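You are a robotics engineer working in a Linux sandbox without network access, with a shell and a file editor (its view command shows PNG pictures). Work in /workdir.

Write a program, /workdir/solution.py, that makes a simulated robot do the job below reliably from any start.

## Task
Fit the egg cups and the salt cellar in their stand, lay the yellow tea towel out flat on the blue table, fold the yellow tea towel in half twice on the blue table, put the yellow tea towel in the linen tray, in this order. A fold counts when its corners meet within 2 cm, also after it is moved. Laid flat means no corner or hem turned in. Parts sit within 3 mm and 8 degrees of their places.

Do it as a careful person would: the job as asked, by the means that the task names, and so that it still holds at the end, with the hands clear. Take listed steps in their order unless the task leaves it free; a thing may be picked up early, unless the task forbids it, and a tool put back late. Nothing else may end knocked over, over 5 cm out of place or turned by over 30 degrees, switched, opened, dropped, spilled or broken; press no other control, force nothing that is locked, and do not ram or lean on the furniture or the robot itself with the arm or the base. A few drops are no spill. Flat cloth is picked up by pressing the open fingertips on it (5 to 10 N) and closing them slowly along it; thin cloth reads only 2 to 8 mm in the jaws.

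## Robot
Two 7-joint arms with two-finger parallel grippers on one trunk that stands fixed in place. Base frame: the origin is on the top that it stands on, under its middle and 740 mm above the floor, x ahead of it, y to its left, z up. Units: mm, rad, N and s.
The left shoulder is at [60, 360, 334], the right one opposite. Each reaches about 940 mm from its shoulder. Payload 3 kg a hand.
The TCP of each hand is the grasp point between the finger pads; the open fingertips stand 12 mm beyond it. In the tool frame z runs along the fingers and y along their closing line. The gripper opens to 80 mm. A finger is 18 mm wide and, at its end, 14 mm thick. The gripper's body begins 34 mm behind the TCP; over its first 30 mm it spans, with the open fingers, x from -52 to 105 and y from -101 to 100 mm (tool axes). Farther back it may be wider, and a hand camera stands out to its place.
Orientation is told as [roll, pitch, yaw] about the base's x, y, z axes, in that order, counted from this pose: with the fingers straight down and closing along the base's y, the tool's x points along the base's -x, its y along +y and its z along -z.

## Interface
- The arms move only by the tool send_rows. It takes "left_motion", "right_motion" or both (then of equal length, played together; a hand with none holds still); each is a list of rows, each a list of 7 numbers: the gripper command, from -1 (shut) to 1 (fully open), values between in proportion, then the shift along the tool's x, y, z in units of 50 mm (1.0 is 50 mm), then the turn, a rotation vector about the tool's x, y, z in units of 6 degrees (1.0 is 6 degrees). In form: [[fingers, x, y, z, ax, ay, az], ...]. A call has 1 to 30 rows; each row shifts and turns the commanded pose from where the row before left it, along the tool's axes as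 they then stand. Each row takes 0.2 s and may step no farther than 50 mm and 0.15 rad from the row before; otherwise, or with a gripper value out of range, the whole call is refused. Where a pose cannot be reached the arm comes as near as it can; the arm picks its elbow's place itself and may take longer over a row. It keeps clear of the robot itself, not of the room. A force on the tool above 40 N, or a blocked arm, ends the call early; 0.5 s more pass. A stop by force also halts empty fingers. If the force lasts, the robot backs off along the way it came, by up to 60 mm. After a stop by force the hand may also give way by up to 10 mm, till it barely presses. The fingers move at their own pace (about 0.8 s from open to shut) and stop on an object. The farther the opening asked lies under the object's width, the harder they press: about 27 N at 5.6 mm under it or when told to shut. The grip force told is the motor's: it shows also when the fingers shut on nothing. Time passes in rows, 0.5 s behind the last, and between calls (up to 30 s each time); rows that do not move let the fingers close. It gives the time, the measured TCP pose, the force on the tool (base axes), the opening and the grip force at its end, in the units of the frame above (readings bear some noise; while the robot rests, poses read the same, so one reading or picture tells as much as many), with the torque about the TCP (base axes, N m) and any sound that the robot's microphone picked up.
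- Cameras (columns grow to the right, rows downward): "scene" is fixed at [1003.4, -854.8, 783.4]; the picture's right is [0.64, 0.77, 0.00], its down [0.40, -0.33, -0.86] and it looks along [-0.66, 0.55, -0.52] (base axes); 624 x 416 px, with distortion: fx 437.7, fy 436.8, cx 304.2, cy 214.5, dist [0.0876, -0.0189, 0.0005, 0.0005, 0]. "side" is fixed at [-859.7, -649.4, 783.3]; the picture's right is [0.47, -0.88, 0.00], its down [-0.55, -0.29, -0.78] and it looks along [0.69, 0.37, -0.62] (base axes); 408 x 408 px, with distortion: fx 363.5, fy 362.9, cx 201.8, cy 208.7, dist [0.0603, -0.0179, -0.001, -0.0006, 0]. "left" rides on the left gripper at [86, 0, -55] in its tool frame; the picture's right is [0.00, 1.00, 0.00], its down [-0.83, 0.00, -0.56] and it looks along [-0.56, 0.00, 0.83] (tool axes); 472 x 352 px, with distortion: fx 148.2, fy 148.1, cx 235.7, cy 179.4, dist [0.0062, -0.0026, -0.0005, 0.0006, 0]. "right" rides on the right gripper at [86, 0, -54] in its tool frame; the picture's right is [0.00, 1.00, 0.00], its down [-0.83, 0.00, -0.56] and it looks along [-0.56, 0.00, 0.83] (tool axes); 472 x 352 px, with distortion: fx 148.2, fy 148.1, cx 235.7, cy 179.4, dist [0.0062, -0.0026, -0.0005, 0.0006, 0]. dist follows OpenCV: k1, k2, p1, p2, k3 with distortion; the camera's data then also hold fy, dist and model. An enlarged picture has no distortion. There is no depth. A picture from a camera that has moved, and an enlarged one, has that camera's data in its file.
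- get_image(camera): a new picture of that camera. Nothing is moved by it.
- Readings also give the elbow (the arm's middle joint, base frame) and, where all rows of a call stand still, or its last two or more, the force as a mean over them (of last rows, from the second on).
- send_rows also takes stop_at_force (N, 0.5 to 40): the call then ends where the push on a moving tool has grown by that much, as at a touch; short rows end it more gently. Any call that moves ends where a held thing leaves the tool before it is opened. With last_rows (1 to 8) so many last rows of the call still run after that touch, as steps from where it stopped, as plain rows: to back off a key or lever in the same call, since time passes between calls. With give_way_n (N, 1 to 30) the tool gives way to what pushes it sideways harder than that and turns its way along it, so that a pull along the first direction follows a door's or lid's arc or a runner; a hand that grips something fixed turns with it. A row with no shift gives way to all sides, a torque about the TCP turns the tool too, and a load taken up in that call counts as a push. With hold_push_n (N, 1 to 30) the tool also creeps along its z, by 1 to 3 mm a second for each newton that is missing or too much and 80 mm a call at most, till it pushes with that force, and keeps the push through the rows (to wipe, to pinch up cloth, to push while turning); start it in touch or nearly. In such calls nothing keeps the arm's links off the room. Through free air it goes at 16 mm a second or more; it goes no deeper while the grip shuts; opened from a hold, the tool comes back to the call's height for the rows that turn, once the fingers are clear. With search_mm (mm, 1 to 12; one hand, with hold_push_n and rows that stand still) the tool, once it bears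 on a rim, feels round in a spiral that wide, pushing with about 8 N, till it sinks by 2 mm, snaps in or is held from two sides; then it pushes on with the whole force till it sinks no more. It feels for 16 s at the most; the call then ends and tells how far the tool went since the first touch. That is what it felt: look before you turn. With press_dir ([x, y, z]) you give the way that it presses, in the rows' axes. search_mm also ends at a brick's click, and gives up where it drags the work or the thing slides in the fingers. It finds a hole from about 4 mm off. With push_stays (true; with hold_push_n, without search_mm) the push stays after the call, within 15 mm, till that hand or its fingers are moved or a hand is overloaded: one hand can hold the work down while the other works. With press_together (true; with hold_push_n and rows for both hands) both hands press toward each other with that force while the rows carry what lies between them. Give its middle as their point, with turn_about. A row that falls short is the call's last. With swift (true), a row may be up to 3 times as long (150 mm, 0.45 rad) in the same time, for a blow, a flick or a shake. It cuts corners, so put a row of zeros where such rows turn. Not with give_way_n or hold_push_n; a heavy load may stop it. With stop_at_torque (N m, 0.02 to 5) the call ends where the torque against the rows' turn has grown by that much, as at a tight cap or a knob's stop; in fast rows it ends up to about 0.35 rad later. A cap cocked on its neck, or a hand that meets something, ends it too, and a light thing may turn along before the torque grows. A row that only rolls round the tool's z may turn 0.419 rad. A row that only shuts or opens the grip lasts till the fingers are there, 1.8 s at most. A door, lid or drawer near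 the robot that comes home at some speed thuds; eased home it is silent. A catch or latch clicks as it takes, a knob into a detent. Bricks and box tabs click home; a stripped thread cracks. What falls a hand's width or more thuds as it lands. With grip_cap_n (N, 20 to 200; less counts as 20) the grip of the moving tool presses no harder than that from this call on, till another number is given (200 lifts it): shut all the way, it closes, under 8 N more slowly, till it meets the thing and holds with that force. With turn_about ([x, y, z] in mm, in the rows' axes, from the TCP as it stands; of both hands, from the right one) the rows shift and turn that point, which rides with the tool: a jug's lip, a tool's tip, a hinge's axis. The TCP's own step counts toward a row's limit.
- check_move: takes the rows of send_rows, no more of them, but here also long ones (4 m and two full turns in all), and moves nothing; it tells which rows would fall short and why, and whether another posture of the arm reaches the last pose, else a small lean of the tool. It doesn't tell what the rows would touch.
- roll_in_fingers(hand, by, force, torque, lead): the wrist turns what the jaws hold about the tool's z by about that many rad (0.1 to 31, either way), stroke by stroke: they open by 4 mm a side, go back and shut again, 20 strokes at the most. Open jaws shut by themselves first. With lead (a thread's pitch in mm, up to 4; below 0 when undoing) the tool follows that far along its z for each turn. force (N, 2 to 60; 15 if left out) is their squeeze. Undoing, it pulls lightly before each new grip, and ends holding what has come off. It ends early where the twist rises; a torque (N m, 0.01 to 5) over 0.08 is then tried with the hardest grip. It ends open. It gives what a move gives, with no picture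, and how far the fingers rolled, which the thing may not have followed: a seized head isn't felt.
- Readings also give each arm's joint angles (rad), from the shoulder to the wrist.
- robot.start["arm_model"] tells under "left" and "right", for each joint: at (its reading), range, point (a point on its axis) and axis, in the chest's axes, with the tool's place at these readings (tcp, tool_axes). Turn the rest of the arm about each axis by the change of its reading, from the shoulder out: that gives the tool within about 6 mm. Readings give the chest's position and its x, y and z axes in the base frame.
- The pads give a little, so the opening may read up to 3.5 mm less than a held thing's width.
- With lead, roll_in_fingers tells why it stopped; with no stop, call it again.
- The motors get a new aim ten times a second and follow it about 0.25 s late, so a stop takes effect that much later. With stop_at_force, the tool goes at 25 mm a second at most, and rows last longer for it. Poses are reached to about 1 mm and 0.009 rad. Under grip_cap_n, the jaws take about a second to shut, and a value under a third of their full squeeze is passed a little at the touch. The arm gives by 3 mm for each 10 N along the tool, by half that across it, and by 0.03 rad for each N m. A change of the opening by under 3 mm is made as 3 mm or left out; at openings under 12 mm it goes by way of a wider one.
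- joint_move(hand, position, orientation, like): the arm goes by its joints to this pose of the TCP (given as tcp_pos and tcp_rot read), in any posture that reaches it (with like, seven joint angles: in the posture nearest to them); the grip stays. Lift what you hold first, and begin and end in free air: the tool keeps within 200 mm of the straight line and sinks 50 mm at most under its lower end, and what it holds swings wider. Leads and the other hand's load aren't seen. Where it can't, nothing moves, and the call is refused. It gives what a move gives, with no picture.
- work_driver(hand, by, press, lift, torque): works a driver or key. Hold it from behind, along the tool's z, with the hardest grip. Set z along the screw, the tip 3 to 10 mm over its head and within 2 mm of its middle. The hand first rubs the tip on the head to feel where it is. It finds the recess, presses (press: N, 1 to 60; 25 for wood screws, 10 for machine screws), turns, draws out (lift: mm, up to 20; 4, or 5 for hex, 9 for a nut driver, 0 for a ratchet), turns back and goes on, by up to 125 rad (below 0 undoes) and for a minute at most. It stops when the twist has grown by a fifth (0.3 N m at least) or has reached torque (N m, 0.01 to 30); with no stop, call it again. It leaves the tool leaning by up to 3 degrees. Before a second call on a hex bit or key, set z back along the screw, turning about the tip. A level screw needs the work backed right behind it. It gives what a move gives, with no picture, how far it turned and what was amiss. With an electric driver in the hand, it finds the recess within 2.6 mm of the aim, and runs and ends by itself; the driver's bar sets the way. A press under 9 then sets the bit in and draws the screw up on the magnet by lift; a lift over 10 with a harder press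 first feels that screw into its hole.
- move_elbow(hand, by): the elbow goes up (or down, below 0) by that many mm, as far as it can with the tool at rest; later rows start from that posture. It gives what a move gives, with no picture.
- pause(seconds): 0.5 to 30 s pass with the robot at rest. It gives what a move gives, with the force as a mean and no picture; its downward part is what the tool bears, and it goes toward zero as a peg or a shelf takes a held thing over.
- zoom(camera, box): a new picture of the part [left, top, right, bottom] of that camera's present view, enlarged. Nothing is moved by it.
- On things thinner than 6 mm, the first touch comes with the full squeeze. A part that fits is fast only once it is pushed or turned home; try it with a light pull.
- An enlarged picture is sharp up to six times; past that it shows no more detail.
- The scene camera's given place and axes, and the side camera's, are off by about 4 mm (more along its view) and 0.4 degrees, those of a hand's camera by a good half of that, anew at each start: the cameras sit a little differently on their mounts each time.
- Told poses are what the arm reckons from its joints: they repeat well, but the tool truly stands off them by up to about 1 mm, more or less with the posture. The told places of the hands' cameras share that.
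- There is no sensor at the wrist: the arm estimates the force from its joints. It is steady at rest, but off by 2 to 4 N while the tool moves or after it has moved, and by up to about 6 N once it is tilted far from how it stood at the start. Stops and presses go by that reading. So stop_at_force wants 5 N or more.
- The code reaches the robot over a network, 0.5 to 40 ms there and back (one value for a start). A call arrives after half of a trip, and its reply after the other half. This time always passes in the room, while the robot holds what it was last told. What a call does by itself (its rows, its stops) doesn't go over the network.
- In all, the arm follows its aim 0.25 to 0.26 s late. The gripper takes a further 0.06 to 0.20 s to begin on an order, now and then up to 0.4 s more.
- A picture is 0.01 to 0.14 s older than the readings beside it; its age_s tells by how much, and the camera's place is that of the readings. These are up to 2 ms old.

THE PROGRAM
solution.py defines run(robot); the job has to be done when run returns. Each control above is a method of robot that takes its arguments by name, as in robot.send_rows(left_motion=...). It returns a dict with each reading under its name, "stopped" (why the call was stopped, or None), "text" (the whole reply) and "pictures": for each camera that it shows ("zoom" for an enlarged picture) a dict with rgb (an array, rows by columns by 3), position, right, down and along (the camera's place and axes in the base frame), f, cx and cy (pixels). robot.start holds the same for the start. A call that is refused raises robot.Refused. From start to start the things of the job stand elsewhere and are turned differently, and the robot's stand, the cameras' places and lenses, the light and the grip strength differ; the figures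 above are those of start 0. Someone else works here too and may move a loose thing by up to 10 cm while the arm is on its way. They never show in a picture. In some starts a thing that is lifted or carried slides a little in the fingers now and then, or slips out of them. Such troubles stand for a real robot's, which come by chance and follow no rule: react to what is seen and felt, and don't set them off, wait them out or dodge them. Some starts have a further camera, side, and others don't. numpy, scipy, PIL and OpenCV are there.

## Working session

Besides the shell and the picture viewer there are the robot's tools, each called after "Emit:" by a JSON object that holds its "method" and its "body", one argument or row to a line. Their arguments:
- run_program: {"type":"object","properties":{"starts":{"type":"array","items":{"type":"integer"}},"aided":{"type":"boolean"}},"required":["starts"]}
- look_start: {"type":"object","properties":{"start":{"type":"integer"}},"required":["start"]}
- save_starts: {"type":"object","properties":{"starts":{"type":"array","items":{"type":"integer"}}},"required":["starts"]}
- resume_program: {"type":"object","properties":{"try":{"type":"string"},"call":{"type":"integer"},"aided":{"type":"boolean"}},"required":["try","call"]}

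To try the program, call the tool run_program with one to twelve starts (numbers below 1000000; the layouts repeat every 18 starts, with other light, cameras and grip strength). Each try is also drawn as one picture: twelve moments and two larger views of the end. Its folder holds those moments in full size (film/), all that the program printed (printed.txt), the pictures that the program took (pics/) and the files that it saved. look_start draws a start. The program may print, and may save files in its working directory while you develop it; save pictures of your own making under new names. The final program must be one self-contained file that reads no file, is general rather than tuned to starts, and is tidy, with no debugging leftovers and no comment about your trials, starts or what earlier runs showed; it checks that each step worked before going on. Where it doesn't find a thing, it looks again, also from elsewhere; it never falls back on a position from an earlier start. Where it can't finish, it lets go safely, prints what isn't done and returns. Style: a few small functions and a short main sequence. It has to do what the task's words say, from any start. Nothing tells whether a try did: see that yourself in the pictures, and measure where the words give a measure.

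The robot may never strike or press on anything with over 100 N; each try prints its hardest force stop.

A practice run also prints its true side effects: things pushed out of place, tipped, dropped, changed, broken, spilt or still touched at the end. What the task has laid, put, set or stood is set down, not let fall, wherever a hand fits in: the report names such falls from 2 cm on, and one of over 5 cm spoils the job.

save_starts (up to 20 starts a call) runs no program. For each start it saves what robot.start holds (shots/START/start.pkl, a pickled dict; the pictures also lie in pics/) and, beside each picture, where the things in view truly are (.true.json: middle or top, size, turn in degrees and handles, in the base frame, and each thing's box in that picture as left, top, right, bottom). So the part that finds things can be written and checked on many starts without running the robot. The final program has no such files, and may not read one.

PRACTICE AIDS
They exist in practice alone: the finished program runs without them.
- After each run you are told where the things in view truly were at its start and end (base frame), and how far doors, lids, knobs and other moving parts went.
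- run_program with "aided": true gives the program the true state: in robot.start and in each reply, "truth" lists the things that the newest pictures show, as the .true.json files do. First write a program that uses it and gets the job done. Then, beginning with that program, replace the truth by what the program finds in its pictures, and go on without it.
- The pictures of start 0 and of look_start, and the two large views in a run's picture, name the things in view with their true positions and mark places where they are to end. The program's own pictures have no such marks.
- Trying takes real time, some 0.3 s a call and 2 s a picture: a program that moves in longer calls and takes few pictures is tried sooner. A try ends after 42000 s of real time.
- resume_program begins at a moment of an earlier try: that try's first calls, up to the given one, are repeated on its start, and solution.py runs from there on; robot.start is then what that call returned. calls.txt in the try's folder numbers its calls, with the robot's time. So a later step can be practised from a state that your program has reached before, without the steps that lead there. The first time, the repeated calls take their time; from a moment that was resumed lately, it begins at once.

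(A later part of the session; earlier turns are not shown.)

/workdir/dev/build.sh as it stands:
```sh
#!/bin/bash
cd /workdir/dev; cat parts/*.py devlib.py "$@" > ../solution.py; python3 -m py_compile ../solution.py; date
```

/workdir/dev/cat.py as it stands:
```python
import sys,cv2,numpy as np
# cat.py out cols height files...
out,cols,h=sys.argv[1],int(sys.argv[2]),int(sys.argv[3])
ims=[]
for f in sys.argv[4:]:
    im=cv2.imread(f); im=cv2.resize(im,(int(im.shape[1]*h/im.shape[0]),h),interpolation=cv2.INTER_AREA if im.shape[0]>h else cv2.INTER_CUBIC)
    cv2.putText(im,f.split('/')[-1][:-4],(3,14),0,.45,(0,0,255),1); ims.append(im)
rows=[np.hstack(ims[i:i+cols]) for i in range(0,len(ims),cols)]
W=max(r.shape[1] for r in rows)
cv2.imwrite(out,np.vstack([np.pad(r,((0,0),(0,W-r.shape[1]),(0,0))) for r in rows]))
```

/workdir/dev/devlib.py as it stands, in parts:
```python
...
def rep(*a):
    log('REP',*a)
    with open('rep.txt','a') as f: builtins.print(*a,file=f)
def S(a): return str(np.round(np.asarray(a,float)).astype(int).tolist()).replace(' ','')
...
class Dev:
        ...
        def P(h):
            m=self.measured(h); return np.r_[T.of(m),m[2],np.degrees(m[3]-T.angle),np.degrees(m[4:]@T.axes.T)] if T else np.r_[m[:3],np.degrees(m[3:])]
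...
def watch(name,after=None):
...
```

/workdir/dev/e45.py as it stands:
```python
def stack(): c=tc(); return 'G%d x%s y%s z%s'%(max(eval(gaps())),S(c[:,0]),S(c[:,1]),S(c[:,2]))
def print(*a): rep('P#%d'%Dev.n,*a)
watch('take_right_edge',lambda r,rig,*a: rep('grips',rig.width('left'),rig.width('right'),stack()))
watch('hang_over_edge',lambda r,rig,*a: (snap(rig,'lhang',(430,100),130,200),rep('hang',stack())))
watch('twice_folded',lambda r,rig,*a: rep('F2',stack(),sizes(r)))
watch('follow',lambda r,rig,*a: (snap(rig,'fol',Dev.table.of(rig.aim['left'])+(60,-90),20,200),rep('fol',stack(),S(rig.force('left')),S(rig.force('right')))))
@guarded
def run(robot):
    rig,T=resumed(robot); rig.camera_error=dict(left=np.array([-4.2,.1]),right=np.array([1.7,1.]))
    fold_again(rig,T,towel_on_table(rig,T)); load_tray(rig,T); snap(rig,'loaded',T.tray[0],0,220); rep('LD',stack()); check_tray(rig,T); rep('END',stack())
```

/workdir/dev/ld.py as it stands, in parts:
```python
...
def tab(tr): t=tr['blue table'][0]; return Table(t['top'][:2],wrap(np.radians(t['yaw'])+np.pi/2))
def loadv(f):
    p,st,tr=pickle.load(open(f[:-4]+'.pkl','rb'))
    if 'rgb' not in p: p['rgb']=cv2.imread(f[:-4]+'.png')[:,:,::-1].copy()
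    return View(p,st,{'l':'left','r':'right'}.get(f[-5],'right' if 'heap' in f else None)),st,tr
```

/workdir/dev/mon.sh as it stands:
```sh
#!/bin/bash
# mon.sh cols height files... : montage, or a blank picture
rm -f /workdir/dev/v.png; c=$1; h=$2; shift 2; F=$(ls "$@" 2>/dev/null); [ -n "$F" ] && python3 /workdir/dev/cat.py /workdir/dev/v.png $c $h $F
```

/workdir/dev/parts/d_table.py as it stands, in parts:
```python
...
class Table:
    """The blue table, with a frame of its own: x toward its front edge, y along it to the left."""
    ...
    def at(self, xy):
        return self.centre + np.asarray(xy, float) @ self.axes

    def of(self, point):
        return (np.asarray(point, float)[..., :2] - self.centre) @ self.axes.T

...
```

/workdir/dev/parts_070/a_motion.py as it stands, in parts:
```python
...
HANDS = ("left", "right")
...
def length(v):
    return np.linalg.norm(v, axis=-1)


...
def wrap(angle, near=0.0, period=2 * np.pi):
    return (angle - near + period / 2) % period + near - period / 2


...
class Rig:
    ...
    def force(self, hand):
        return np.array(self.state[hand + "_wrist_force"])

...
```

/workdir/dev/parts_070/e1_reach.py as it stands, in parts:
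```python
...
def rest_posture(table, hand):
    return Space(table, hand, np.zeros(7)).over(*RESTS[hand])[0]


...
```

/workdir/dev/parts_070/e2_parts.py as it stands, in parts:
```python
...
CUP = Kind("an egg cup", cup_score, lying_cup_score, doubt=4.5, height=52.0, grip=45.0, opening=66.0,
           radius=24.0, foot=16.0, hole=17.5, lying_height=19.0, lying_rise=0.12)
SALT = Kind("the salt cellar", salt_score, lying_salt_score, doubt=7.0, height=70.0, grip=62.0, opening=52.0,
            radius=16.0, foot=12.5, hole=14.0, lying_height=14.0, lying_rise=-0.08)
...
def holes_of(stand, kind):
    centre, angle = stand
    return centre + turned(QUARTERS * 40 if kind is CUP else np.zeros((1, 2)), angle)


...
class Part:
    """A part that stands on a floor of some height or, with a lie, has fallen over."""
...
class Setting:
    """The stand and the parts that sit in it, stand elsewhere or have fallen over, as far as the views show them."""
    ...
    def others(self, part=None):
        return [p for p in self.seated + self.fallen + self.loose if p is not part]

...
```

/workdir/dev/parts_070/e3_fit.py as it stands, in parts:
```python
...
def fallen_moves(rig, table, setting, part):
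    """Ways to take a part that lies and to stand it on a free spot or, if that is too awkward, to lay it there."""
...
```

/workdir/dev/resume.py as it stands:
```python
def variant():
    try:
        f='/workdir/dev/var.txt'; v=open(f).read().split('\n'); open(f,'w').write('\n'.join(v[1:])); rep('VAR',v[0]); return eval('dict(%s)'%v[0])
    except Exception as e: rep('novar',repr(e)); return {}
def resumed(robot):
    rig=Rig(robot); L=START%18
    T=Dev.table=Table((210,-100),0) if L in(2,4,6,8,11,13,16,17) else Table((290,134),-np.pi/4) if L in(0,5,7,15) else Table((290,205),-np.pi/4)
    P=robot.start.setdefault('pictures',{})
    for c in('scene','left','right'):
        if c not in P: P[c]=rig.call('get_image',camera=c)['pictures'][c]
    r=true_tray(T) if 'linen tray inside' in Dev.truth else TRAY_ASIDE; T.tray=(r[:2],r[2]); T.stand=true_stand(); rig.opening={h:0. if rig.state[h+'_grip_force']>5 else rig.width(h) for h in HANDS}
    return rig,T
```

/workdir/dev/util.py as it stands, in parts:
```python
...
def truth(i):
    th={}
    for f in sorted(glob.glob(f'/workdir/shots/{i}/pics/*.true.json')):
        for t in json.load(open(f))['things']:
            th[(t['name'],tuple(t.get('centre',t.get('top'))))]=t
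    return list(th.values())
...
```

```bash
cd /workdir/dev; cat cupdev.py; sed -n 1,30p t35.py; cat e41.py e30.py trace.py
```

```text
def truth_of(kind): return np.array([t['centre'] for t in Dev.truth['banded egg cup' if kind is CUP else 'blue salt cellar']])
def true_stand(): t=Dev.truth['egg cup stand'][0]; return np.array(t['centre'][:2]),np.radians(t['yaw'])
def perr(kind,xy): P=truth_of(kind)[:,:2]; return (nearest(P,xy)-xy)
def F1(a): return str(np.round(np.asarray(a,float),1).tolist()).replace(' ','')
def w_sp(st,rig,T,*a):
    rep('survey #%d t%d'%(Dev.n,rig.state['t']),st.whole,'stand',S(st.stand[0]-true_stand()[0]),'seated',len(st.seated),*['%s%d'%(('c' if p.kind is CUP else 's')+'L'*(p.lie is not None),length(perr(p.kind,p.xy))) for p in st.loose+st.fallen])
watch('survey_parts',w_sp)
watch('look_closely',lambda r,rig,h,p,reach: log('close',F1(perr(p.kind,r)),F1(r-p.xy)))
watch('take_part',lambda r,rig,p,re: log('took',re.hand,'cost',int(re.cost),'w',rig.width(re.hand)))
watch('round_edge',lambda r,v,g,reach,z,rad,*a: log('edge',rad,F1(r-g),'true',F1(nearest(holes_of(true_stand(),CUP if rad>15 else SALT),r)-r if z==STAND_TOP else perr(CUP if rad>15 else SALT,r))))
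watch('refit_stand',lambda r,rig,h,st: log('refit',F1(st.stand[0]-true_stand()[0]),F1(np.degrees(wrap(st.stand[1]-true_stand()[1],0,np.pi/2)))))
def w_seat(r,rig,st,kind,re):
    P=truth_of(kind); k=np.argmin(length(P[:,:2]-re.low[:2])); rep('seat #%d'%Dev.n,re.hand[0],'p%.1f'%length(re.low[4:]),len(st.seated),'off %.0f z%d'%(length(holes_of(true_stand(),kind)-P[k,:2]).min(),P[k,2]))
watch('seat_part',w_seat)
watch('set_down',lambda r,rig,h,kind,low: rep('set_down #%d'%Dev.n,h[0],'p%.1f'%length(low[4:])))
watch('ease_stand',lambda r,rig,T,st: log("eased",T.eased))
_mp=move_part
def move_part(rig,T,st,part,moves):
    moves=sorted(moves,key=lambda m:m[0]); log('options',[(t.hand[0],round(length(t.low[4:]),1),round(length(p.low[4:]),1),int(min(t.cost,999)),int(min(p.cost,999)),d) for c,t,p,d in moves[:6]])
    r=_mp(rig,T,st,part,moves)
    if not r: rep('no move',S(T.of(part.xy)))
    return r
watch('move_part'); watch('pick_up_fallen')
_fl=Kind.fit_lying
def fit_lying(self,V,g):
    l,s=_fl(self,V,g); t=min(Dev.truth['banded egg cup' if self is CUP else 'blue salt cellar'],key=lambda t:length(t['centre']-l[:3]))
    rep('lie',self.name[-3:],S(Dev.table.of(l)),'%.2f'%s,'err',S(l[:3]-t['centre']),'h%d'%np.degrees(wrap(l[3]-np.radians(t['yaw']+90),0,np.pi)),'rise %d/%d'%(np.degrees(l[4]),90-t['tilt'])); return l,s
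Kind.fit_lying=fit_lying
watch('travel',lambda r,*a: r or log('NO WAY'))
def print(*a): rep('P#%d'%Dev.n,*a)
from ld import *
import re,time,util
from multiprocessing import Pool
exec(open('fallen.py').read())
def views(r,n=3):
    R=f'/workdir/runs/{r}/'; L=open(R+'log.txt').read(); L=L[L.index('P#'):].split('PARTS')[0].split('>> slide_tray')[0]
    fs=re.findall(r'^#\d+ (s\d+_survey_parts_r)$',L,re.M)[::-1]; V=[]
    for f in fs:
        v,st,tr=loadv(R+f+'.png')
        if all(length(v.position-w.position)>60 for w in V): V.append(v); TR=tr
        if len(V)==n: break
    return V,TR,tab({t['name']:[t] for t in util.truth(int(r[-3:])%18)})
def one(r):
    V,TR,T=views(r); o='== %s %d\n'%(r,len(V))
    for kind,n in((CUP,'banded egg cup'),(SALT,'blue salt cellar')):
        g=T.at(lattice((-260,-615),(370,200),2.)); fl=8.*(inside(g,np.array(TR['egg cup stand'][0]['centre'][:2]),np.radians(TR['egg cup stand'][0]['yaw']),STAND.half)>0)[...,None]
        Sc=[kind.score(v,g,fl) for v in V]; got=[]
        for s,xy in sorted([f for v in V for f in kind.find(v,g,fl)],key=lambda f:-f[0]):
            if all(length(xy-q)>35 for q in got):
                got.append(xy); t=min(TR[n],key=lambda t:length(np.array(t['centre'])[:2]-xy))
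                o+='  %s e%d t%d %s\n'%(n[-4:],length(xy-t['centre'][:2]),t['tilt'],np.array([s[length(g-xy)<10].max() for s in Sc]))
    return o
if __name__=='__main__': print(''.join(Pool(2).map(one,('051_start147','051_start149','051_start151','051_start152','051_start155','065_start174','065_start171','065_start172','065_start176'))))
def print(*a): rep('P#%d'%Dev.n,*a)
_fs=fill_stand
def fill_stand(rig,T):
    try: _fs(rig,T)
    except Trouble as e: rep('PARTS FAILED'); T.stand=true_stand(); rest(rig,T,'left')
SURVEYS=7
def stack(): c=tc(); c=c[np.argsort(c[:,2])]; return 'G%d x%s y%s z%s'%(max(eval(gaps())),S(c[:,0]-c[0,0]),S(c[:,1]-c[0,1]),S(c[:,2]))
_fo2=fold_once
def fold_once(rig,T,p):
    Dev.trace=1
    try: return _fo2(rig,T,p)
    except Trouble: Dev.trace=0; raise
_fa2=fold_again
def fold_again(rig,T,p):
    try: p=_fa2(rig,T,p)
    except Trouble: Dev.trace=0; raise
    finally: rep('F2',stack())
    close_ups(rig,T,'corner')
    return p
watch('load_tray',lambda *a: (setattr(Dev,'trace',0),rep('LD',stack())))
class Enough(BaseException): pass
_c3=Rig.call
def capped(self,name,**k):
    if Dev.n==CAP: rep('CAP'); Dev.n+=1; raise KeyError('cap')
    return _c3(self,name,**k)
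Rig.call=capped; CAP=950
ROUNDS=4
watch('towel_in_tray',lambda r,rig,T: rep('intray',len(r),int((inside(r,*T.tray,TRAY_HALF)<4).sum()) if len(r) else 0))
watch('empty_tray'); watch('check_tray',lambda r,rig,T: (close_ups(rig,T,'corner'),rep('CHECK',gaps())))
_run=run
@guarded
def run(robot):
    _run(robot); rig=Rig(robot); snap(rig,'end',Dev.table.tray[0],0,220); tell('END',gaps(),'t',int(Dev.time))
_dc=Rig.call
def dc(self,name,**k):
    r=_dc(self,name,**k); Dev.time=r.get('t',getattr(Dev,'time',0)); return r
Rig.call=dc
_c2=Rig.call
def traced(self,name,**k):
    r=_c2(self,name,**k)
    if getattr(Dev,'trace',0) and name=='send_rows': log('   C',S(tc()))
    return r
Rig.call=traced
```

```bash
cd /workdir/dev; cat ld.py; cat > t38.py <<'EOF'
from ld import *
import re,time,util
from multiprocessing import Pool
def views(r,n=3):
    R=f'/workdir/runs/{r}/'; L=open(R+'log.txt').read(); L=L[L.index('P#'):].split('PARTS')[0].split('>> slide_tray')[0]
    fs=re.findall(r'^#\d+ (s\d+_survey_parts_r)$',L,re.M)[::-1]; V=[]
    for f in fs:
        v,st,tr=loadv(R+f+'.png')
        if all(length(v.position-w.position)>60 for w in V): V.append(v); TR=tr
        if len(V)==n: break
    return V,TR,tab({t['name']:[t] for t in util.truth(int(r[-3:])%18)})
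def one(r):
    V,TR,T=views(r); t0=time.time()
    sal=TR['blue salt cellar'][0]; seated=length(np.array(sal['centre'][:2])-TR['egg cup stand'][0]['centre'][:2])<4
    st=Setting(T,V,seated); o='== %s %d views whole %s %.1fs\n'%(r,len(V),st.whole,time.time()-t0)
    for kind,n in((CUP,'banded egg cup'),(SALT,'blue salt cellar')):
        for t in TR[n]:
            c=np.array(t['centre']); P=[p for p in st.others() if p.kind is kind and length(p.xy-c[:2])<30]
            if t['tilt']>5 or not P or P[0].lie is not None:
                o+='  %s %s z%d tilt%d -> %s\n'%(n[-4:],np.round(T.of(c)),c[2],t['tilt'],[('L' if p.lie is not None else 'S%d'%p.floor,int(length(p.xy-c[:2])),None if p.lie is None else int(np.degrees(wrap(p.lie[3]-np.radians(t['yaw']+90),0,np.pi)))) for p in P])
    for p in st.others():
        if min(length(p.xy-np.array(t['centre'][:2])) for t in TR['banded egg cup' if p.kind is CUP else 'blue salt cellar'])>30: o+='  ghost %s %s %s\n'%(p.kind.name,np.round(T.of(p.xy)),p.lie is not None)
    return o
if __name__=='__main__': print(''.join(Pool(2).map(one,('051_start147','051_start149','051_start151','051_start152','051_start155','065_start174','065_start171','065_start172','065_start176'))))
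EOF
python3 t38.py
```

```text
import glob,pickle,json,sys
for _f in sorted(glob.glob('/workdir/dev/parts/*.py')): exec(compile(open(_f).read(),_f,'exec'))
np.set_printoptions(precision=2,suppress=True,linewidth=200)
def tile(ims,cols,out='/workdir/dev/v.png'):
    H=max(i.shape[0] for i in ims); W=max(i.shape[1] for i in ims); ims=[np.pad(i if i.ndim==3 else np.dstack([i]*3),((0,H-i.shape[0]+2),(0,W-i.shape[1]+2),(0,0))) for i in ims]
    ims+=[ims[0]*0]*(-len(ims)%cols); cv2.imwrite(out,np.vstack([np.hstack(ims[i:i+cols]) for i in range(0,len(ims),cols)])[:,:,::-1].astype(np.uint8))
def rgb_of(c):
    l,w,y=np.moveaxis(c,-1,0); g=l+y/3; r=l-y/6+w/2; b=l-y/6-w/2
    return np.clip(np.exp(np.dstack([r,g,b]))-6,0,255).astype(np.uint8)
def tab(tr): t=tr['blue table'][0]; return Table(t['top'][:2],wrap(np.radians(t['yaw'])+np.pi/2))
def loadv(f):
    p,st,tr=pickle.load(open(f[:-4]+'.pkl','rb'))
    if 'rgb' not in p: p['rgb']=cv2.imread(f[:-4]+'.png')[:,:,::-1].copy()
    return View(p,st,{'l':'left','r':'right'}.get(f[-5],'right' if 'heap' in f else None)),st,trmultiprocessing.pool.RemoteTraceback: 
"""
Traceback (most recent call last):
  File "/workdir/dev/t38.py", line 15, in one
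    st=Setting(T,V,seated); o='== %s %d views whole %s %.1fs\n'%(r,len(V),st.whole,time.time()-t0)
  File "/workdir/dev/parts/e2_parts.py", line 211, in __init__
    *self.stand, plain = STAND.find(views, lambda g, _: (inside(table.of(g), 0, 0, TABLE_HALF) > 40) & off_tray(g))
                         ~~~~~~~~~~^^^^^^^^^^^^^^^^^^^^^^^^^^^^^^^^^^^^^^^^^^^^^^^^^^^^^^^^^^^^^^^^^^^^^^^^^^^^^^^^
  File "/workdir/dev/parts/c_vision.py", line 127, in find
    score = np.where(allowed(grid, angle), cv2.filter2D(warmth, -1, kernel, borderType=cv2.BORDER_CONSTANT), -np.inf)
                     ~~~~~~~^^^^^^^^^^^^^
  File "/workdir/dev/parts/e2_parts.py", line 211, in <lambda>
    *self.stand, plain = STAND.find(views, lambda g, _: (inside(table.of(g), 0, 0, TABLE_HALF) > 40) & off_tray(g))
                                                                                                       ~~~~~~~~^^^
  File "/workdir/dev/parts/e2_parts.py", line 203, in off_tray
    return inside(table.of(points), *table.tray, TRAY_HALF) < -20
           ~~~~~~^^^^^^^^^^^^^^^^^^^^^^^^^^^^^^^^^^^^^^^^^^
TypeError: Value after * must be an iterable, not NoneType
"""

The above exception was the direct cause of the following exception:

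Traceback (most recent call last):
  File "/workdir/dev/t38.py", line 24, in <module>
    if __name__=='__main__': print(''.join(Pool(2).map(one,('051_start147','051_start149','051_start151','051_start152','051_start155','065_start174','065_start171','065_start172','065_start176'))))
                                           ~~~~~~~~~~~^^^^^^^^^^^^^^^^^^^^^^^^^^^^^^^^^^^^^^^^^^^^^^^^^^^^^^^^^^^^^^^^^^^^^^^^^^^^^^^^^^^^^^^^^^^^^^^^^^^^^^^^^^^^^^^^^^^^^^^^^^^^^^^^^^^^^^^^^^^^^^
TypeError: Value after * must be an iterable, not NoneType
```

```bash
cd /workdir/dev; sed -i 's/V,TR,T=views(r); t0=time.time()/V,TR,T=views(r); t0=time.time(); tt={t["name"]:t for t in util.truth(int(r[-3:])%18)}["linen tray inside"]; T.tray=(T.of(tt["top"]),np.radians(tt["yaw"])-T.angle+np.pi\/2)/' t38.py; python3 t38.py 2>&1 | tail -50
```

```text
== 051_start147 3 views whole True 8.8s
  llar [190. -47.] z14 tilt95 -> [('L', 1, 2)]
== 051_start149 3 views whole True 8.8s
   cup [  80. -384.] z19 tilt83 -> [('L', 7, -4)]
== 051_start151 3 views whole True 8.0s
   cup [189. -73.] z19 tilt83 -> [('L', 5, 9)]
== 051_start152 3 views whole True 8.8s
  llar [ 194. -317.] z24 tilt119 -> [('L', 14, -9)]
== 051_start155 3 views whole True 7.8s
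   cup [ 254. -457.] z32 tilt70 -> [('L', 6, 13)]
   cup [ 178. -401.] z26 tilt98 -> [('L', 6, -37)]
== 065_start174 3 views whole True 8.1s
   cup [ -25. -144.] z19 tilt83 -> [('L', 3, -1)]
== 065_start171 3 views whole True 7.9s
   cup [-127. -429.] z26 tilt0 -> []
  ghost an egg cup [ 276. -295.] True
== 065_start172 3 views whole True 9.0s
== 065_start176 2 views whole False 3.7s
  llar [148. -22.] z35 tilt0 -> []
```

```bash
cd /workdir/dev; cat > t39.py <<'EOF'
from ld import *
import time
from multiprocessing import Pool
TS=dict(A=Table((210,-100),0),B=Table((290,134),-np.pi/4),C=Table((290,205),-np.pi/4))
class R: pass
def one(a):
    k,xy,kind=a; T=TS[k]; T.tray=(np.array([150.,380.]),0.); kind=CUP if kind=='c' else SALT
    rig=R(); rig.state={h+'_joint angles':rest_posture(T,h) for h in HANDS}
    st=Setting.__new__(Setting); st.stand=(T.at((260,-380)),.3); st.seated=[Part(CUP,h,8.) for h in holes_of(st.stand,CUP)[:3]]; st.loose=[]; o='%s %s %s:'%(k,xy,kind.name[-3:]); t0=time.time()
    for turn in np.arange(0,6.2,np.pi/4):
        p=Part(kind,T.at(xy),lie=np.r_[T.at(xy),kind.lying_height,turn+T.angle,kind.lying_rise]); st.fallen=[p]
        m=sorted(fallen_moves(rig,T,st,p),key=lambda m:m[0]); c,t,q,_=m[0]
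        o+=' %s%3d%s'%(t.hand[0],min(c,999),'U' if q.low[2]>30 else '_')
    return o+' %.1fs'%((time.time()-t0)/8)
if __name__=='__main__':
    print('\n'.join(Pool(2).map(one,[(k,xy,kind) for k in 'ABC' for xy,kind in (((200,-50),'c'),((200,-50),'s'),((80,-384),'c'),((0,-150),'c'),((300,-200),'s'),((-42,-520),'c'),((330,-520),'c'))])))
EOF
python3 t39.py
```

```text
A (200, -50) cup: r 25U r 25U l 26U l 26U r 27U r 29U r 27U l 26U 2.2s
A (200, -50) lar: r 30U r 30U l 32U l 32U l 34U r 35U r 34U l 31U 2.1s
A (80, -384) cup: r 36U r 75U l 28U r 76_ r 77_ r 32U r 27U r 28U 2.1s
A (0, -150) cup: l 26U r 26U l 26U r222_ l 71_ l 70_ l 75_ r 90U 2.1s
A (300, -200) lar: r 30U l 31U r 31U r 29U l 33U r 31U r 61_ r 30U 2.0s
A (-42, -520) cup: r 28U r 32U r 77_ r 77_ r 31U r 28U r 26U r 26U 1.8s
A (330, -520) cup: r 26U r 59U r 63_ r 22U r 31U r 25U r 25U r 25U 2.0s
B (200, -50) cup: l 23U r 24U r 24U r 25U r 25U r 24U r 21U l 25U 2.4s
B (200, -50) lar: l 29U r 29U r 28U r 31U r 30U r 29U r 33U r 29U 2.4s
B (80, -384) cup: l159_ l385U l 26U l 30U l 33U l713U l 76_ l 73_ 2.4s
B (0, -150) cup: l 24U r 24U r 24U r 24U r 61_ r 62_ r 27U l 24U 2.3s
B (300, -200) lar: l 29U r 29U r 29U l 31U l 32U l 60_ l 61_ l 31U 2.1s
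B (-42, -520) cup: l 78_ l 79_ r 47U r 75_ r 24U l 26U l 27U l 37U 2.5s
B (330, -520) cup: r 29U r 49U l999U r613_ r403_ r902_ r999U r 35U 2.3s
C (200, -50) cup: l 23U l 24U r 23U r 25U l 25U r 25U r 22U l 24U 2.3s
C (200, -50) lar: l 28U l 29U l 29U l 31U r 31U r 30U r 28U r 30U 2.3s
C (80, -384) cup: l 68_ l 24U r108_ l 66_ l 67_ l 95_ l 61U l 65_ 2.3s
C (0, -150) cup: l 24U r 24U r 24U r 35U r 61_ r 26U r 60_ r 24U 2.1s
C (300, -200) lar: l 28U l 28U l 29U l 31U l 31U l 60_ l 61_ l 30U 2.2s
C (-42, -520) cup: r 77_ l 75U l 87_ r 81_ r 90_ l 25U l 25U r 37U 2.4s
C (330, -520) cup: r584U l308U l732U r999_ l999_ l999_ l999_ r999U 2.2s
```

```bash
cd /workdir/dev; cat >> e45.py <<'EOF'
ONCE_FOLDED, TWICE_FOLDED = np.array([219.0, 357.0]), np.array([205.0, 182.0])
watch('grip_edge',lambda r,rig,*a: rep('F',S(rig.force('left')),S(rig.force('right'))))
watch('pinch',lambda r,rig,*a,**k: rep('pin',stack()))
EOF
./build.sh cupdev.py clothdev.py resume.py e45.py
```

```text
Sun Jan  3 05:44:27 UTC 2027
```

Emit:
{"method": "resume_program", "body": {
  "try": "066_start115",
  "call": 338,
  "aided": true
}}

```text
start 115: the program ran to its end; ended at 719 s after 88 calls; force stops 0; side effects: none; picture: runs/072_start115/film.png
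truly, at the start (base frame, mm): egg cup stand middle [238.0, -251.0, 8.0], turned -89.0 degrees; banded egg cup middle [-16.0, -155.0, 26.0], turned 48.0 degrees; banded egg cup middle [132.0, -134.0, 26.0], turned 50.0 degrees; banded egg cup middle [337.0, -92.0, 26.0], turned -60.0 degrees; banded egg cup middle [78.0, -209.0, 26.0], turned -65.0 degrees; blue salt cellar middle [414.0, -118.0, 35.0], turned 86.0 degrees; yellow tea towel middle [-417.0, -422.0, 23.0], its own corners [[-261.0, -449.0, 1.0], [-377.0, -443.0, 1.0], [-454.0, -329.0, 24.0], [-500.0, -543.0, 1.0]], 25% lying open; linen tray inside top [625.0, 361.0, 5.0], turned -117.0 degrees
truly, at the end (base frame, mm): egg cup stand middle [241.0, -248.0, 8.0], turned -89.0 degrees; banded egg cup middle [279.0, -207.0, 34.0], turned 3.0 degrees; banded egg cup middle [202.0, -289.0, 34.0], turned 171.0 degrees; banded egg cup middle [281.0, -288.0, 34.0], turned -150.0 degrees; banded egg cup middle [199.0, -208.0, 34.0], turned -50.0 degrees; blue salt cellar middle [241.0, -248.0, 43.0], turned 116.0 degrees; yellow tea towel middle [360.0, 186.0, 9.0], its own corners [[336.0, 48.0, 12.0], [322.0, 42.0, 6.0], [326.0, 40.0, 11.0], [345.0, 43.0, 6.0]], 26% lying open; blue table top [290.0, 134.0, 0.0], turned -135.0 degrees; linen tray inside top [357.0, 194.0, 5.0], turned -45.0 degrees; linen tray middle [357.0, 194.0, 15.0], turned 135.0 degrees
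```

```bash
cd /workdir/dev; R=../runs/072_start115; cat $R/rep.txt; ls $R/s*.png | xargs -n1 basename | tr '\n' ' '; ./mon.sh 3 400 $R/s*_lhang_s.png $(ls $R/s*_fol_s.png | tail -2) $(ls $R/s*_loaded_s.png | tail -1) $(ls $R/s*_see_tray_l.png | tail -1) $(ls $R/s*twice_folded_l.png | tail -1)
```

```text
ptak l1.7/31
pin G357 x[396,399,404,401] y[-154,200,195,-156] z[-15,-17,-9,-7]
F [4,-2,-2] [-2,2,2]
grips 1.7 3.0 G346 x[392,399,404,394] y[-141,200,195,-141] z[34,-17,-9,38]
sv#34 A0.21 [181,211,181,204] m3
F2 G14 x[400,397,403,402] y[206,210,206,211] z[-6,-19,-13,-12] [181,211,181,204]
tray #48 [6,90,90]
sv#52 A0.21 [181,212,180,205] m3
F2 G14 x[400,397,403,402] y[206,210,206,211] z[-6,-19,-13,-12] [181,212,180,205]
ptak l3.3/13
pin G15 x[400,399,405,403] y[204,209,204,209] z[-7,-21,-15,-13]
F [5,-4,-1] [-5,3,2]
grips 3.3 7.3 G22 x[403,395,401,404] y[201,199,198,202] z[-4,-25,-20,-15]
fol G34 x[403,407,411,402] y[183,151,170,175] z[116,104,108,103] [4,-2,0] [-4,3,1]
fol G34 x[477,444,457,471] y[-34,-32,-42,-26] z[110,101,105,94] [0,-5,-1] [4,2,1]
hang G36 x[478,444,457,471] y[-34,-32,-43,-27] z[110,101,105,94]
fol G20 x[319,315,317,329] y[-27,-39,-40,-25] z[6,1,5,3] [-1,-6,-3] [5,3,1]
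fol G23 x[90,80,85,97] y[-29,-41,-41,-26] z[14,6,7,6] [-4,-8,-2] [7,6,2]
LD G23 x[94,88,92,104] y[-28,-42,-41,-25] z[12,6,11,6]
END G23 x[94,88,92,104] y[-28,-42,-41,-25] z[12,6,11,6]
s01__s.png s02__l.png s03__r.png s04__l.png s05__r.png s06_twice_folded_l.png s07_twice_folded_r.png s08_see_tray_l.png s09_see_tray_l.png s10_twice_folded_l.png s11_twice_folded_r.png s12_fol_s.png s13_fol_s.png s14_lhang_s.png s15_fol_s.png s16_fol_s.png s17_loaded_s.png s18_loaded_s.png s19_see_tray_l.png 
```

View /workdir/dev/v.png

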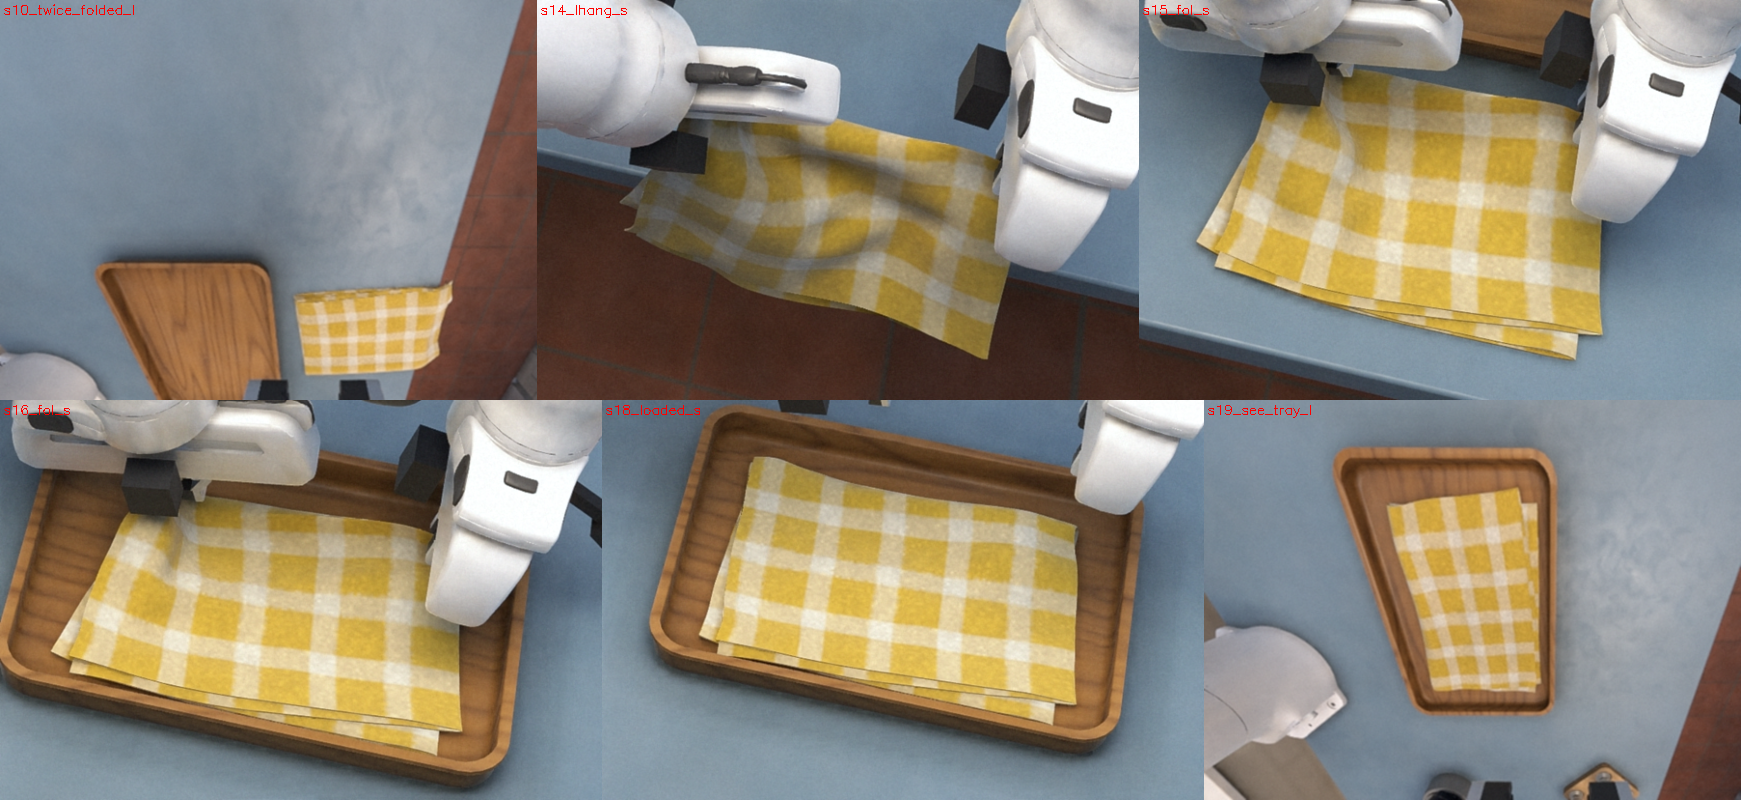

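```bash
cd /workdir/dev; R=../runs/072_start115; sed -n '1,3p;386,396p' $R/calls.txt | cut -c1-150; wc -l $R/calls.txt; grep '^#' $R/log.txt | sed -n '49,70p' | cut -c1-200
```

```text
1 6.0 s joint_move
2 10.4 s joint_move
3 10.4 s zoom
386 642.4 s zoom
387 648.8 s joint_move
388 651.1 s send_rows
389 651.2 s zoom
390 651.2 s zoom
391 658.0 s joint_move
392 661.7 s send_rows
393 662.9 s send_rows
394 664.0 s send_rows
395 665.6 s send_rows
396 666.9 s send_rows
425 ../runs/072_start115/calls.txt
#49 joint_mov t 648.8 r [189.8 -114.8 299.8 -270.0 -0.0 -0.1] F[-1,-1,1] w15.8/0.1 q[0.76,-0.42,0.02,2.59,0.01,0.97,-0.01] e[20,-396,656] 
#50 send_rows t 651.1 l [190.1 314.2 300.2 -90.1 -0.1 0.2] F[2,-3,-1] w19.8/0.1 q[0.27,0.19,-0.04,1.91,0.0,1.04,-2.13] e[196,326,629] r [190.1 -115.0 299.8 90.0 -0.0 -0.1] F[-1,-1,0] w15.8/0.0 q[0.76,
#51 s10_twice_folded_l
#52 s11_twice_folded_r
#53 joint_mov t 658.0 r [-29.6 -850.4 460.2 240.0 -0.1 0.2] F[0,2,0] w15.8/0.1 q[-2.53,-0.53,-0.3,2.24,-0.16,1.42,0.1] e[120,-288,647] 
#54 send_rows t 661.7 l [190.5 27.9 199.1 0.0 -0.2 -0.1] F[2,-2,-2] w19.8/0.0 q[0.59,0.09,0.13,2.33,-0.02,0.72,-0.05] e[146,289,641] 
#55 send_rows t 662.9 l [190.3 27.6 99.5 2.8 -0.1 -0.0] F[3,-2,0] w41.9/0.0 q[0.61,0.31,0.11,2.35,-0.08,0.48,0.05] e[199,252,609] 
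#56 send_rows t 664.0 l [190.2 28.1 43.4 2.6 -0.6 5.2] F[2,-3,0] w41.9/0.0 q[0.72,0.46,0.0,2.32,-0.25,0.38,0.22] e[221,219,581] 
#57 send_rows t 665.6 l [189.8 28.4 18.2 2.5 -0.5 5.1] F[3,-3,0] w41.9/0.2 q[0.73,0.53,-0.01,2.3,-0.27,0.33,0.23] e[232,207,566] 
#58 send_rows t 666.9 l [189.6 28.1 17.0 2.5 -0.5 5.1] F[3,-3,0] w41.9/0.0 q[0.73,0.53,-0.01,2.3,-0.27,0.33,0.23] e[232,207,565] 
#59 send_rows t 668.2 l [189.9 28.4 15.6 2.5 -0.5 5.1] F[2,-2,3] w41.9/0.0 q[0.73,0.53,-0.01,2.3,-0.27,0.33,0.23] e[233,206,564] 
#60 send_rows t 669.6 l [189.9 28.4 15.5 2.5 -0.4 5.0] F[1,-1,6] w41.6/0.0 q[0.73,0.53,-0.01,2.3,-0.26,0.32,0.23] e[234,207,564] 
#61 send_rows t 672.2 l [190.0 49.5 18.0 2.5 -0.2 5.4] F[-1,-5,9] w9.2/31.0 q[0.7,0.53,-0.02,2.3,-0.27,0.32,0.2] e[238,213,565] 
#62 send_rows t 673.0 l [189.5 50.5 21.0 2.8 -0.3 5.6] F[1,-2,9] w6.9/23.6 q[0.7,0.52,-0.02,2.3,-0.27,0.33,0.2] e[236,214,567] 
#63 send_rows t 673.9 l [187.9 49.7 33.1 2.6 -0.5 5.3] F[3,-2,-2] w3.3/13.0 q[0.69,0.48,-0.01,2.31,-0.26,0.35,0.19] e[231,221,575] 
#64 joint_mov t 680.0 r [385.2 50.1 127.4 -269.9 -45.8 0.1] F[-1,0,1] w15.8/0.0 q[0.23,0.66,0.03,1.7,0.67,1.32,-0.89] e[311,-299,534] 
#65 send_rows t 681.4 r [418.6 49.4 51.8 90.1 -46.1 -0.2] F[-2,1,2] w79.9/0.1 q[0.19,0.85,0.03,1.56,0.65,1.3,-0.95] e[347,-303,480] 
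#66 send_rows t 683.4 r [365.9 49.5 -1.5 90.1 -46.0 -0.1] F[0,0,2] w79.9/0.1 q[0.25,0.9,0.04,1.65,0.72,1.16,-0.99] e[348,-281,466] 
#67 send_rows t 685.7 r [356.5 49.5 45.1 90.1 -46.1 -0.2] F[-2,0,1] w79.9/0.1 q[0.26,0.79,0.05,1.72,0.71,1.19,-0.95] e[331,-284,499] 
#68 send_rows t 687.6 r [379.2 49.4 20.4 89.7 -46.2 0.1] F[-3,2,1] w10.2/3.1 q[0.23,0.87,0.05,1.64,0.7,1.2,-0.97] e[345,-289,476] 
#69 send_rows t 688.6 r [378.7 49.3 20.6 89.8 -45.8 0.3] F[-5,3,2] w7.3/21.0 q[0.23,0.86,0.05,1.65,0.7,1.19,-0.97] e[345,-289,477] 
#70 send_rows t 690.7 l [172.0 119.7 224.8 0.8 11.1 0.3] F[4,-2,0] w3.3/12.8 q[0.43,-0.03,0.11,2.47,0.09,0.51,-0.31] e[122,322,652] r [356.5 119.9 225.0 90.1 -26.9 -19.4] F[-4,3,1] w7.3/20.2 q[0.44,0.
```

```bash
cd /workdir/dev; ls; wc parts/*; cat build.sh; cat resume.py; cat e45.py; cat var.txt
```

```text
build.sh
cat.py
clothdev.py
cupdev.py
cv.py
devlib.py
e1.py
e10.py
e11.py
e12.py
e13.py
e14.py
e15.py
e16.py
e17.py
e18.py
e19.py
e2.py
e20.py
e21.py
e22.py
e23.py
e24.py
e25.py
e26.py
e27.py
e28.py
e29.py
e3.py
e30.py
e31.py
e32.py
e33.py
e34.py
e35.py
e36.py
e37.py
e38.py
e39.py
e4.py
e40.py
e41.py
e42.py
e43.py
e45.py
e5.py
e6.py
e7.py
e8.py
e9.py
ed70.py
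ed71.py
fallen.py
flatset.py
iron.py
k.py
lay.py
ld.py
lg.sh
lib0.py
m1.py
m_scene0.png
m_scene1.png
m_scene2.png
m_side0.png
m_side1.png
mock.py
mon.sh
mont.py
o.png
o.py
p1.py
p2.py
p_common.py
parts
parts_029
parts_046
parts_051
parts_057
parts_065
parts_069
parts_070
parts_old1
pat.py
place.py
resume.py
rp.sh
show.sh
sub.py
sweep.py
sweep2.py
t1.py
t10.py
t11.py
t12.py
t13.py
t14.py
t16.py
t17.py
t18.py
t19.py
t2.py
t20.py
t21.py
t22.py
t23.py
t24.py
t25.py
t26.py
t27.py
t28.py
t29.py
t3.py
t30.py
t31.py
t32.py
t33.py
t34.py
t35.py
t36.py
t37.py
t38.py
t39.py
t4.py
t5.py
t6.py
t7.py
t8.py
t9.py
t9b.py
t_col.py
t_h.py
t_ik.py
t_o.py
t_v.py
tr.py
trace.py
tv.py
util.py
v.png
v2.png
var.txt
x_common.py
y_common.py
z_common.py
  231  1160  9629 parts/a_motion.py
   99   837  5397 parts/b_arm.py
  130   917  7712 parts/c_vision.py
  127   820  5932 parts/d_table.py
  136   836  6844 parts/e1_reach.py
  261  1673 12912 parts/e2_parts.py
  277  1588 13185 parts/e3_fit.py
   66   395  3399 parts/f1_tray.py
  592  3853 29628 parts/f2_towel.py
   73   284  2616 parts/g_main.py
 1992 12363 97254 total
#!/bin/bash
cd /workdir/dev; cat parts/*.py devlib.py "$@" > ../solution.py; python3 -m py_compile ../solution.py; date
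def variant():
    try:
        f='/workdir/dev/var.txt'; v=open(f).read().split('\n'); open(f,'w').write('\n'.join(v[1:])); rep('VAR',v[0]); return eval('dict(%s)'%v[0])
    except Exception as e: rep('novar',repr(e)); return {}
def resumed(robot):
    rig=Rig(robot); L=START%18
    T=Dev.table=Table((210,-100),0) if L in(2,4,6,8,11,13,16,17) else Table((290,134),-np.pi/4) if L in(0,5,7,15) else Table((290,205),-np.pi/4)
    P=robot.start.setdefault('pictures',{})
    for c in('scene','left','right'):
        if c not in P: P[c]=rig.call('get_image',camera=c)['pictures'][c]
    r=true_tray(T) if 'linen tray inside' in Dev.truth else TRAY_ASIDE; T.tray=(r[:2],r[2]); T.stand=true_stand(); rig.opening={h:0. if rig.state[h+'_grip_force']>5 else rig.width(h) for h in HANDS}
    return rig,T
def stack(): c=tc(); return 'G%d x%s y%s z%s'%(max(eval(gaps())),S(c[:,0]),S(c[:,1]),S(c[:,2]))
def print(*a): rep('P#%d'%Dev.n,*a)
watch('take_right_edge',lambda r,rig,*a: rep('grips',rig.width('left'),rig.width('right'),stack()))
watch('hang_over_edge',lambda r,rig,*a: (snap(rig,'lhang',(430,100),130,200),rep('hang',stack())))
watch('twice_folded',lambda r,rig,*a: rep('F2',stack(),sizes(r)))
watch('follow',lambda r,rig,*a: (snap(rig,'fol',Dev.table.of(rig.aim['left'])+(60,-90),20,200),rep('fol',stack(),S(rig.force('left')),S(rig.force('right')))))
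@guarded
def run(robot):
    rig,T=resumed(robot); rig.camera_error=dict(left=np.array([-4.2,.1]),right=np.array([1.7,1.]))
    fold_again(rig,T,towel_on_table(rig,T)); load_tray(rig,T); snap(rig,'loaded',T.tray[0],0,220); rep('LD',stack()); check_tray(rig,T); rep('END',stack())
ONCE_FOLDED, TWICE_FOLDED = np.array([219.0, 357.0]), np.array([205.0, 182.0])
watch('grip_edge',lambda r,rig,*a: rep('F',S(rig.force('left')),S(rig.force('right'))))
watch('pinch',lambda r,rig,*a,**k: rep('pin',stack()))
```

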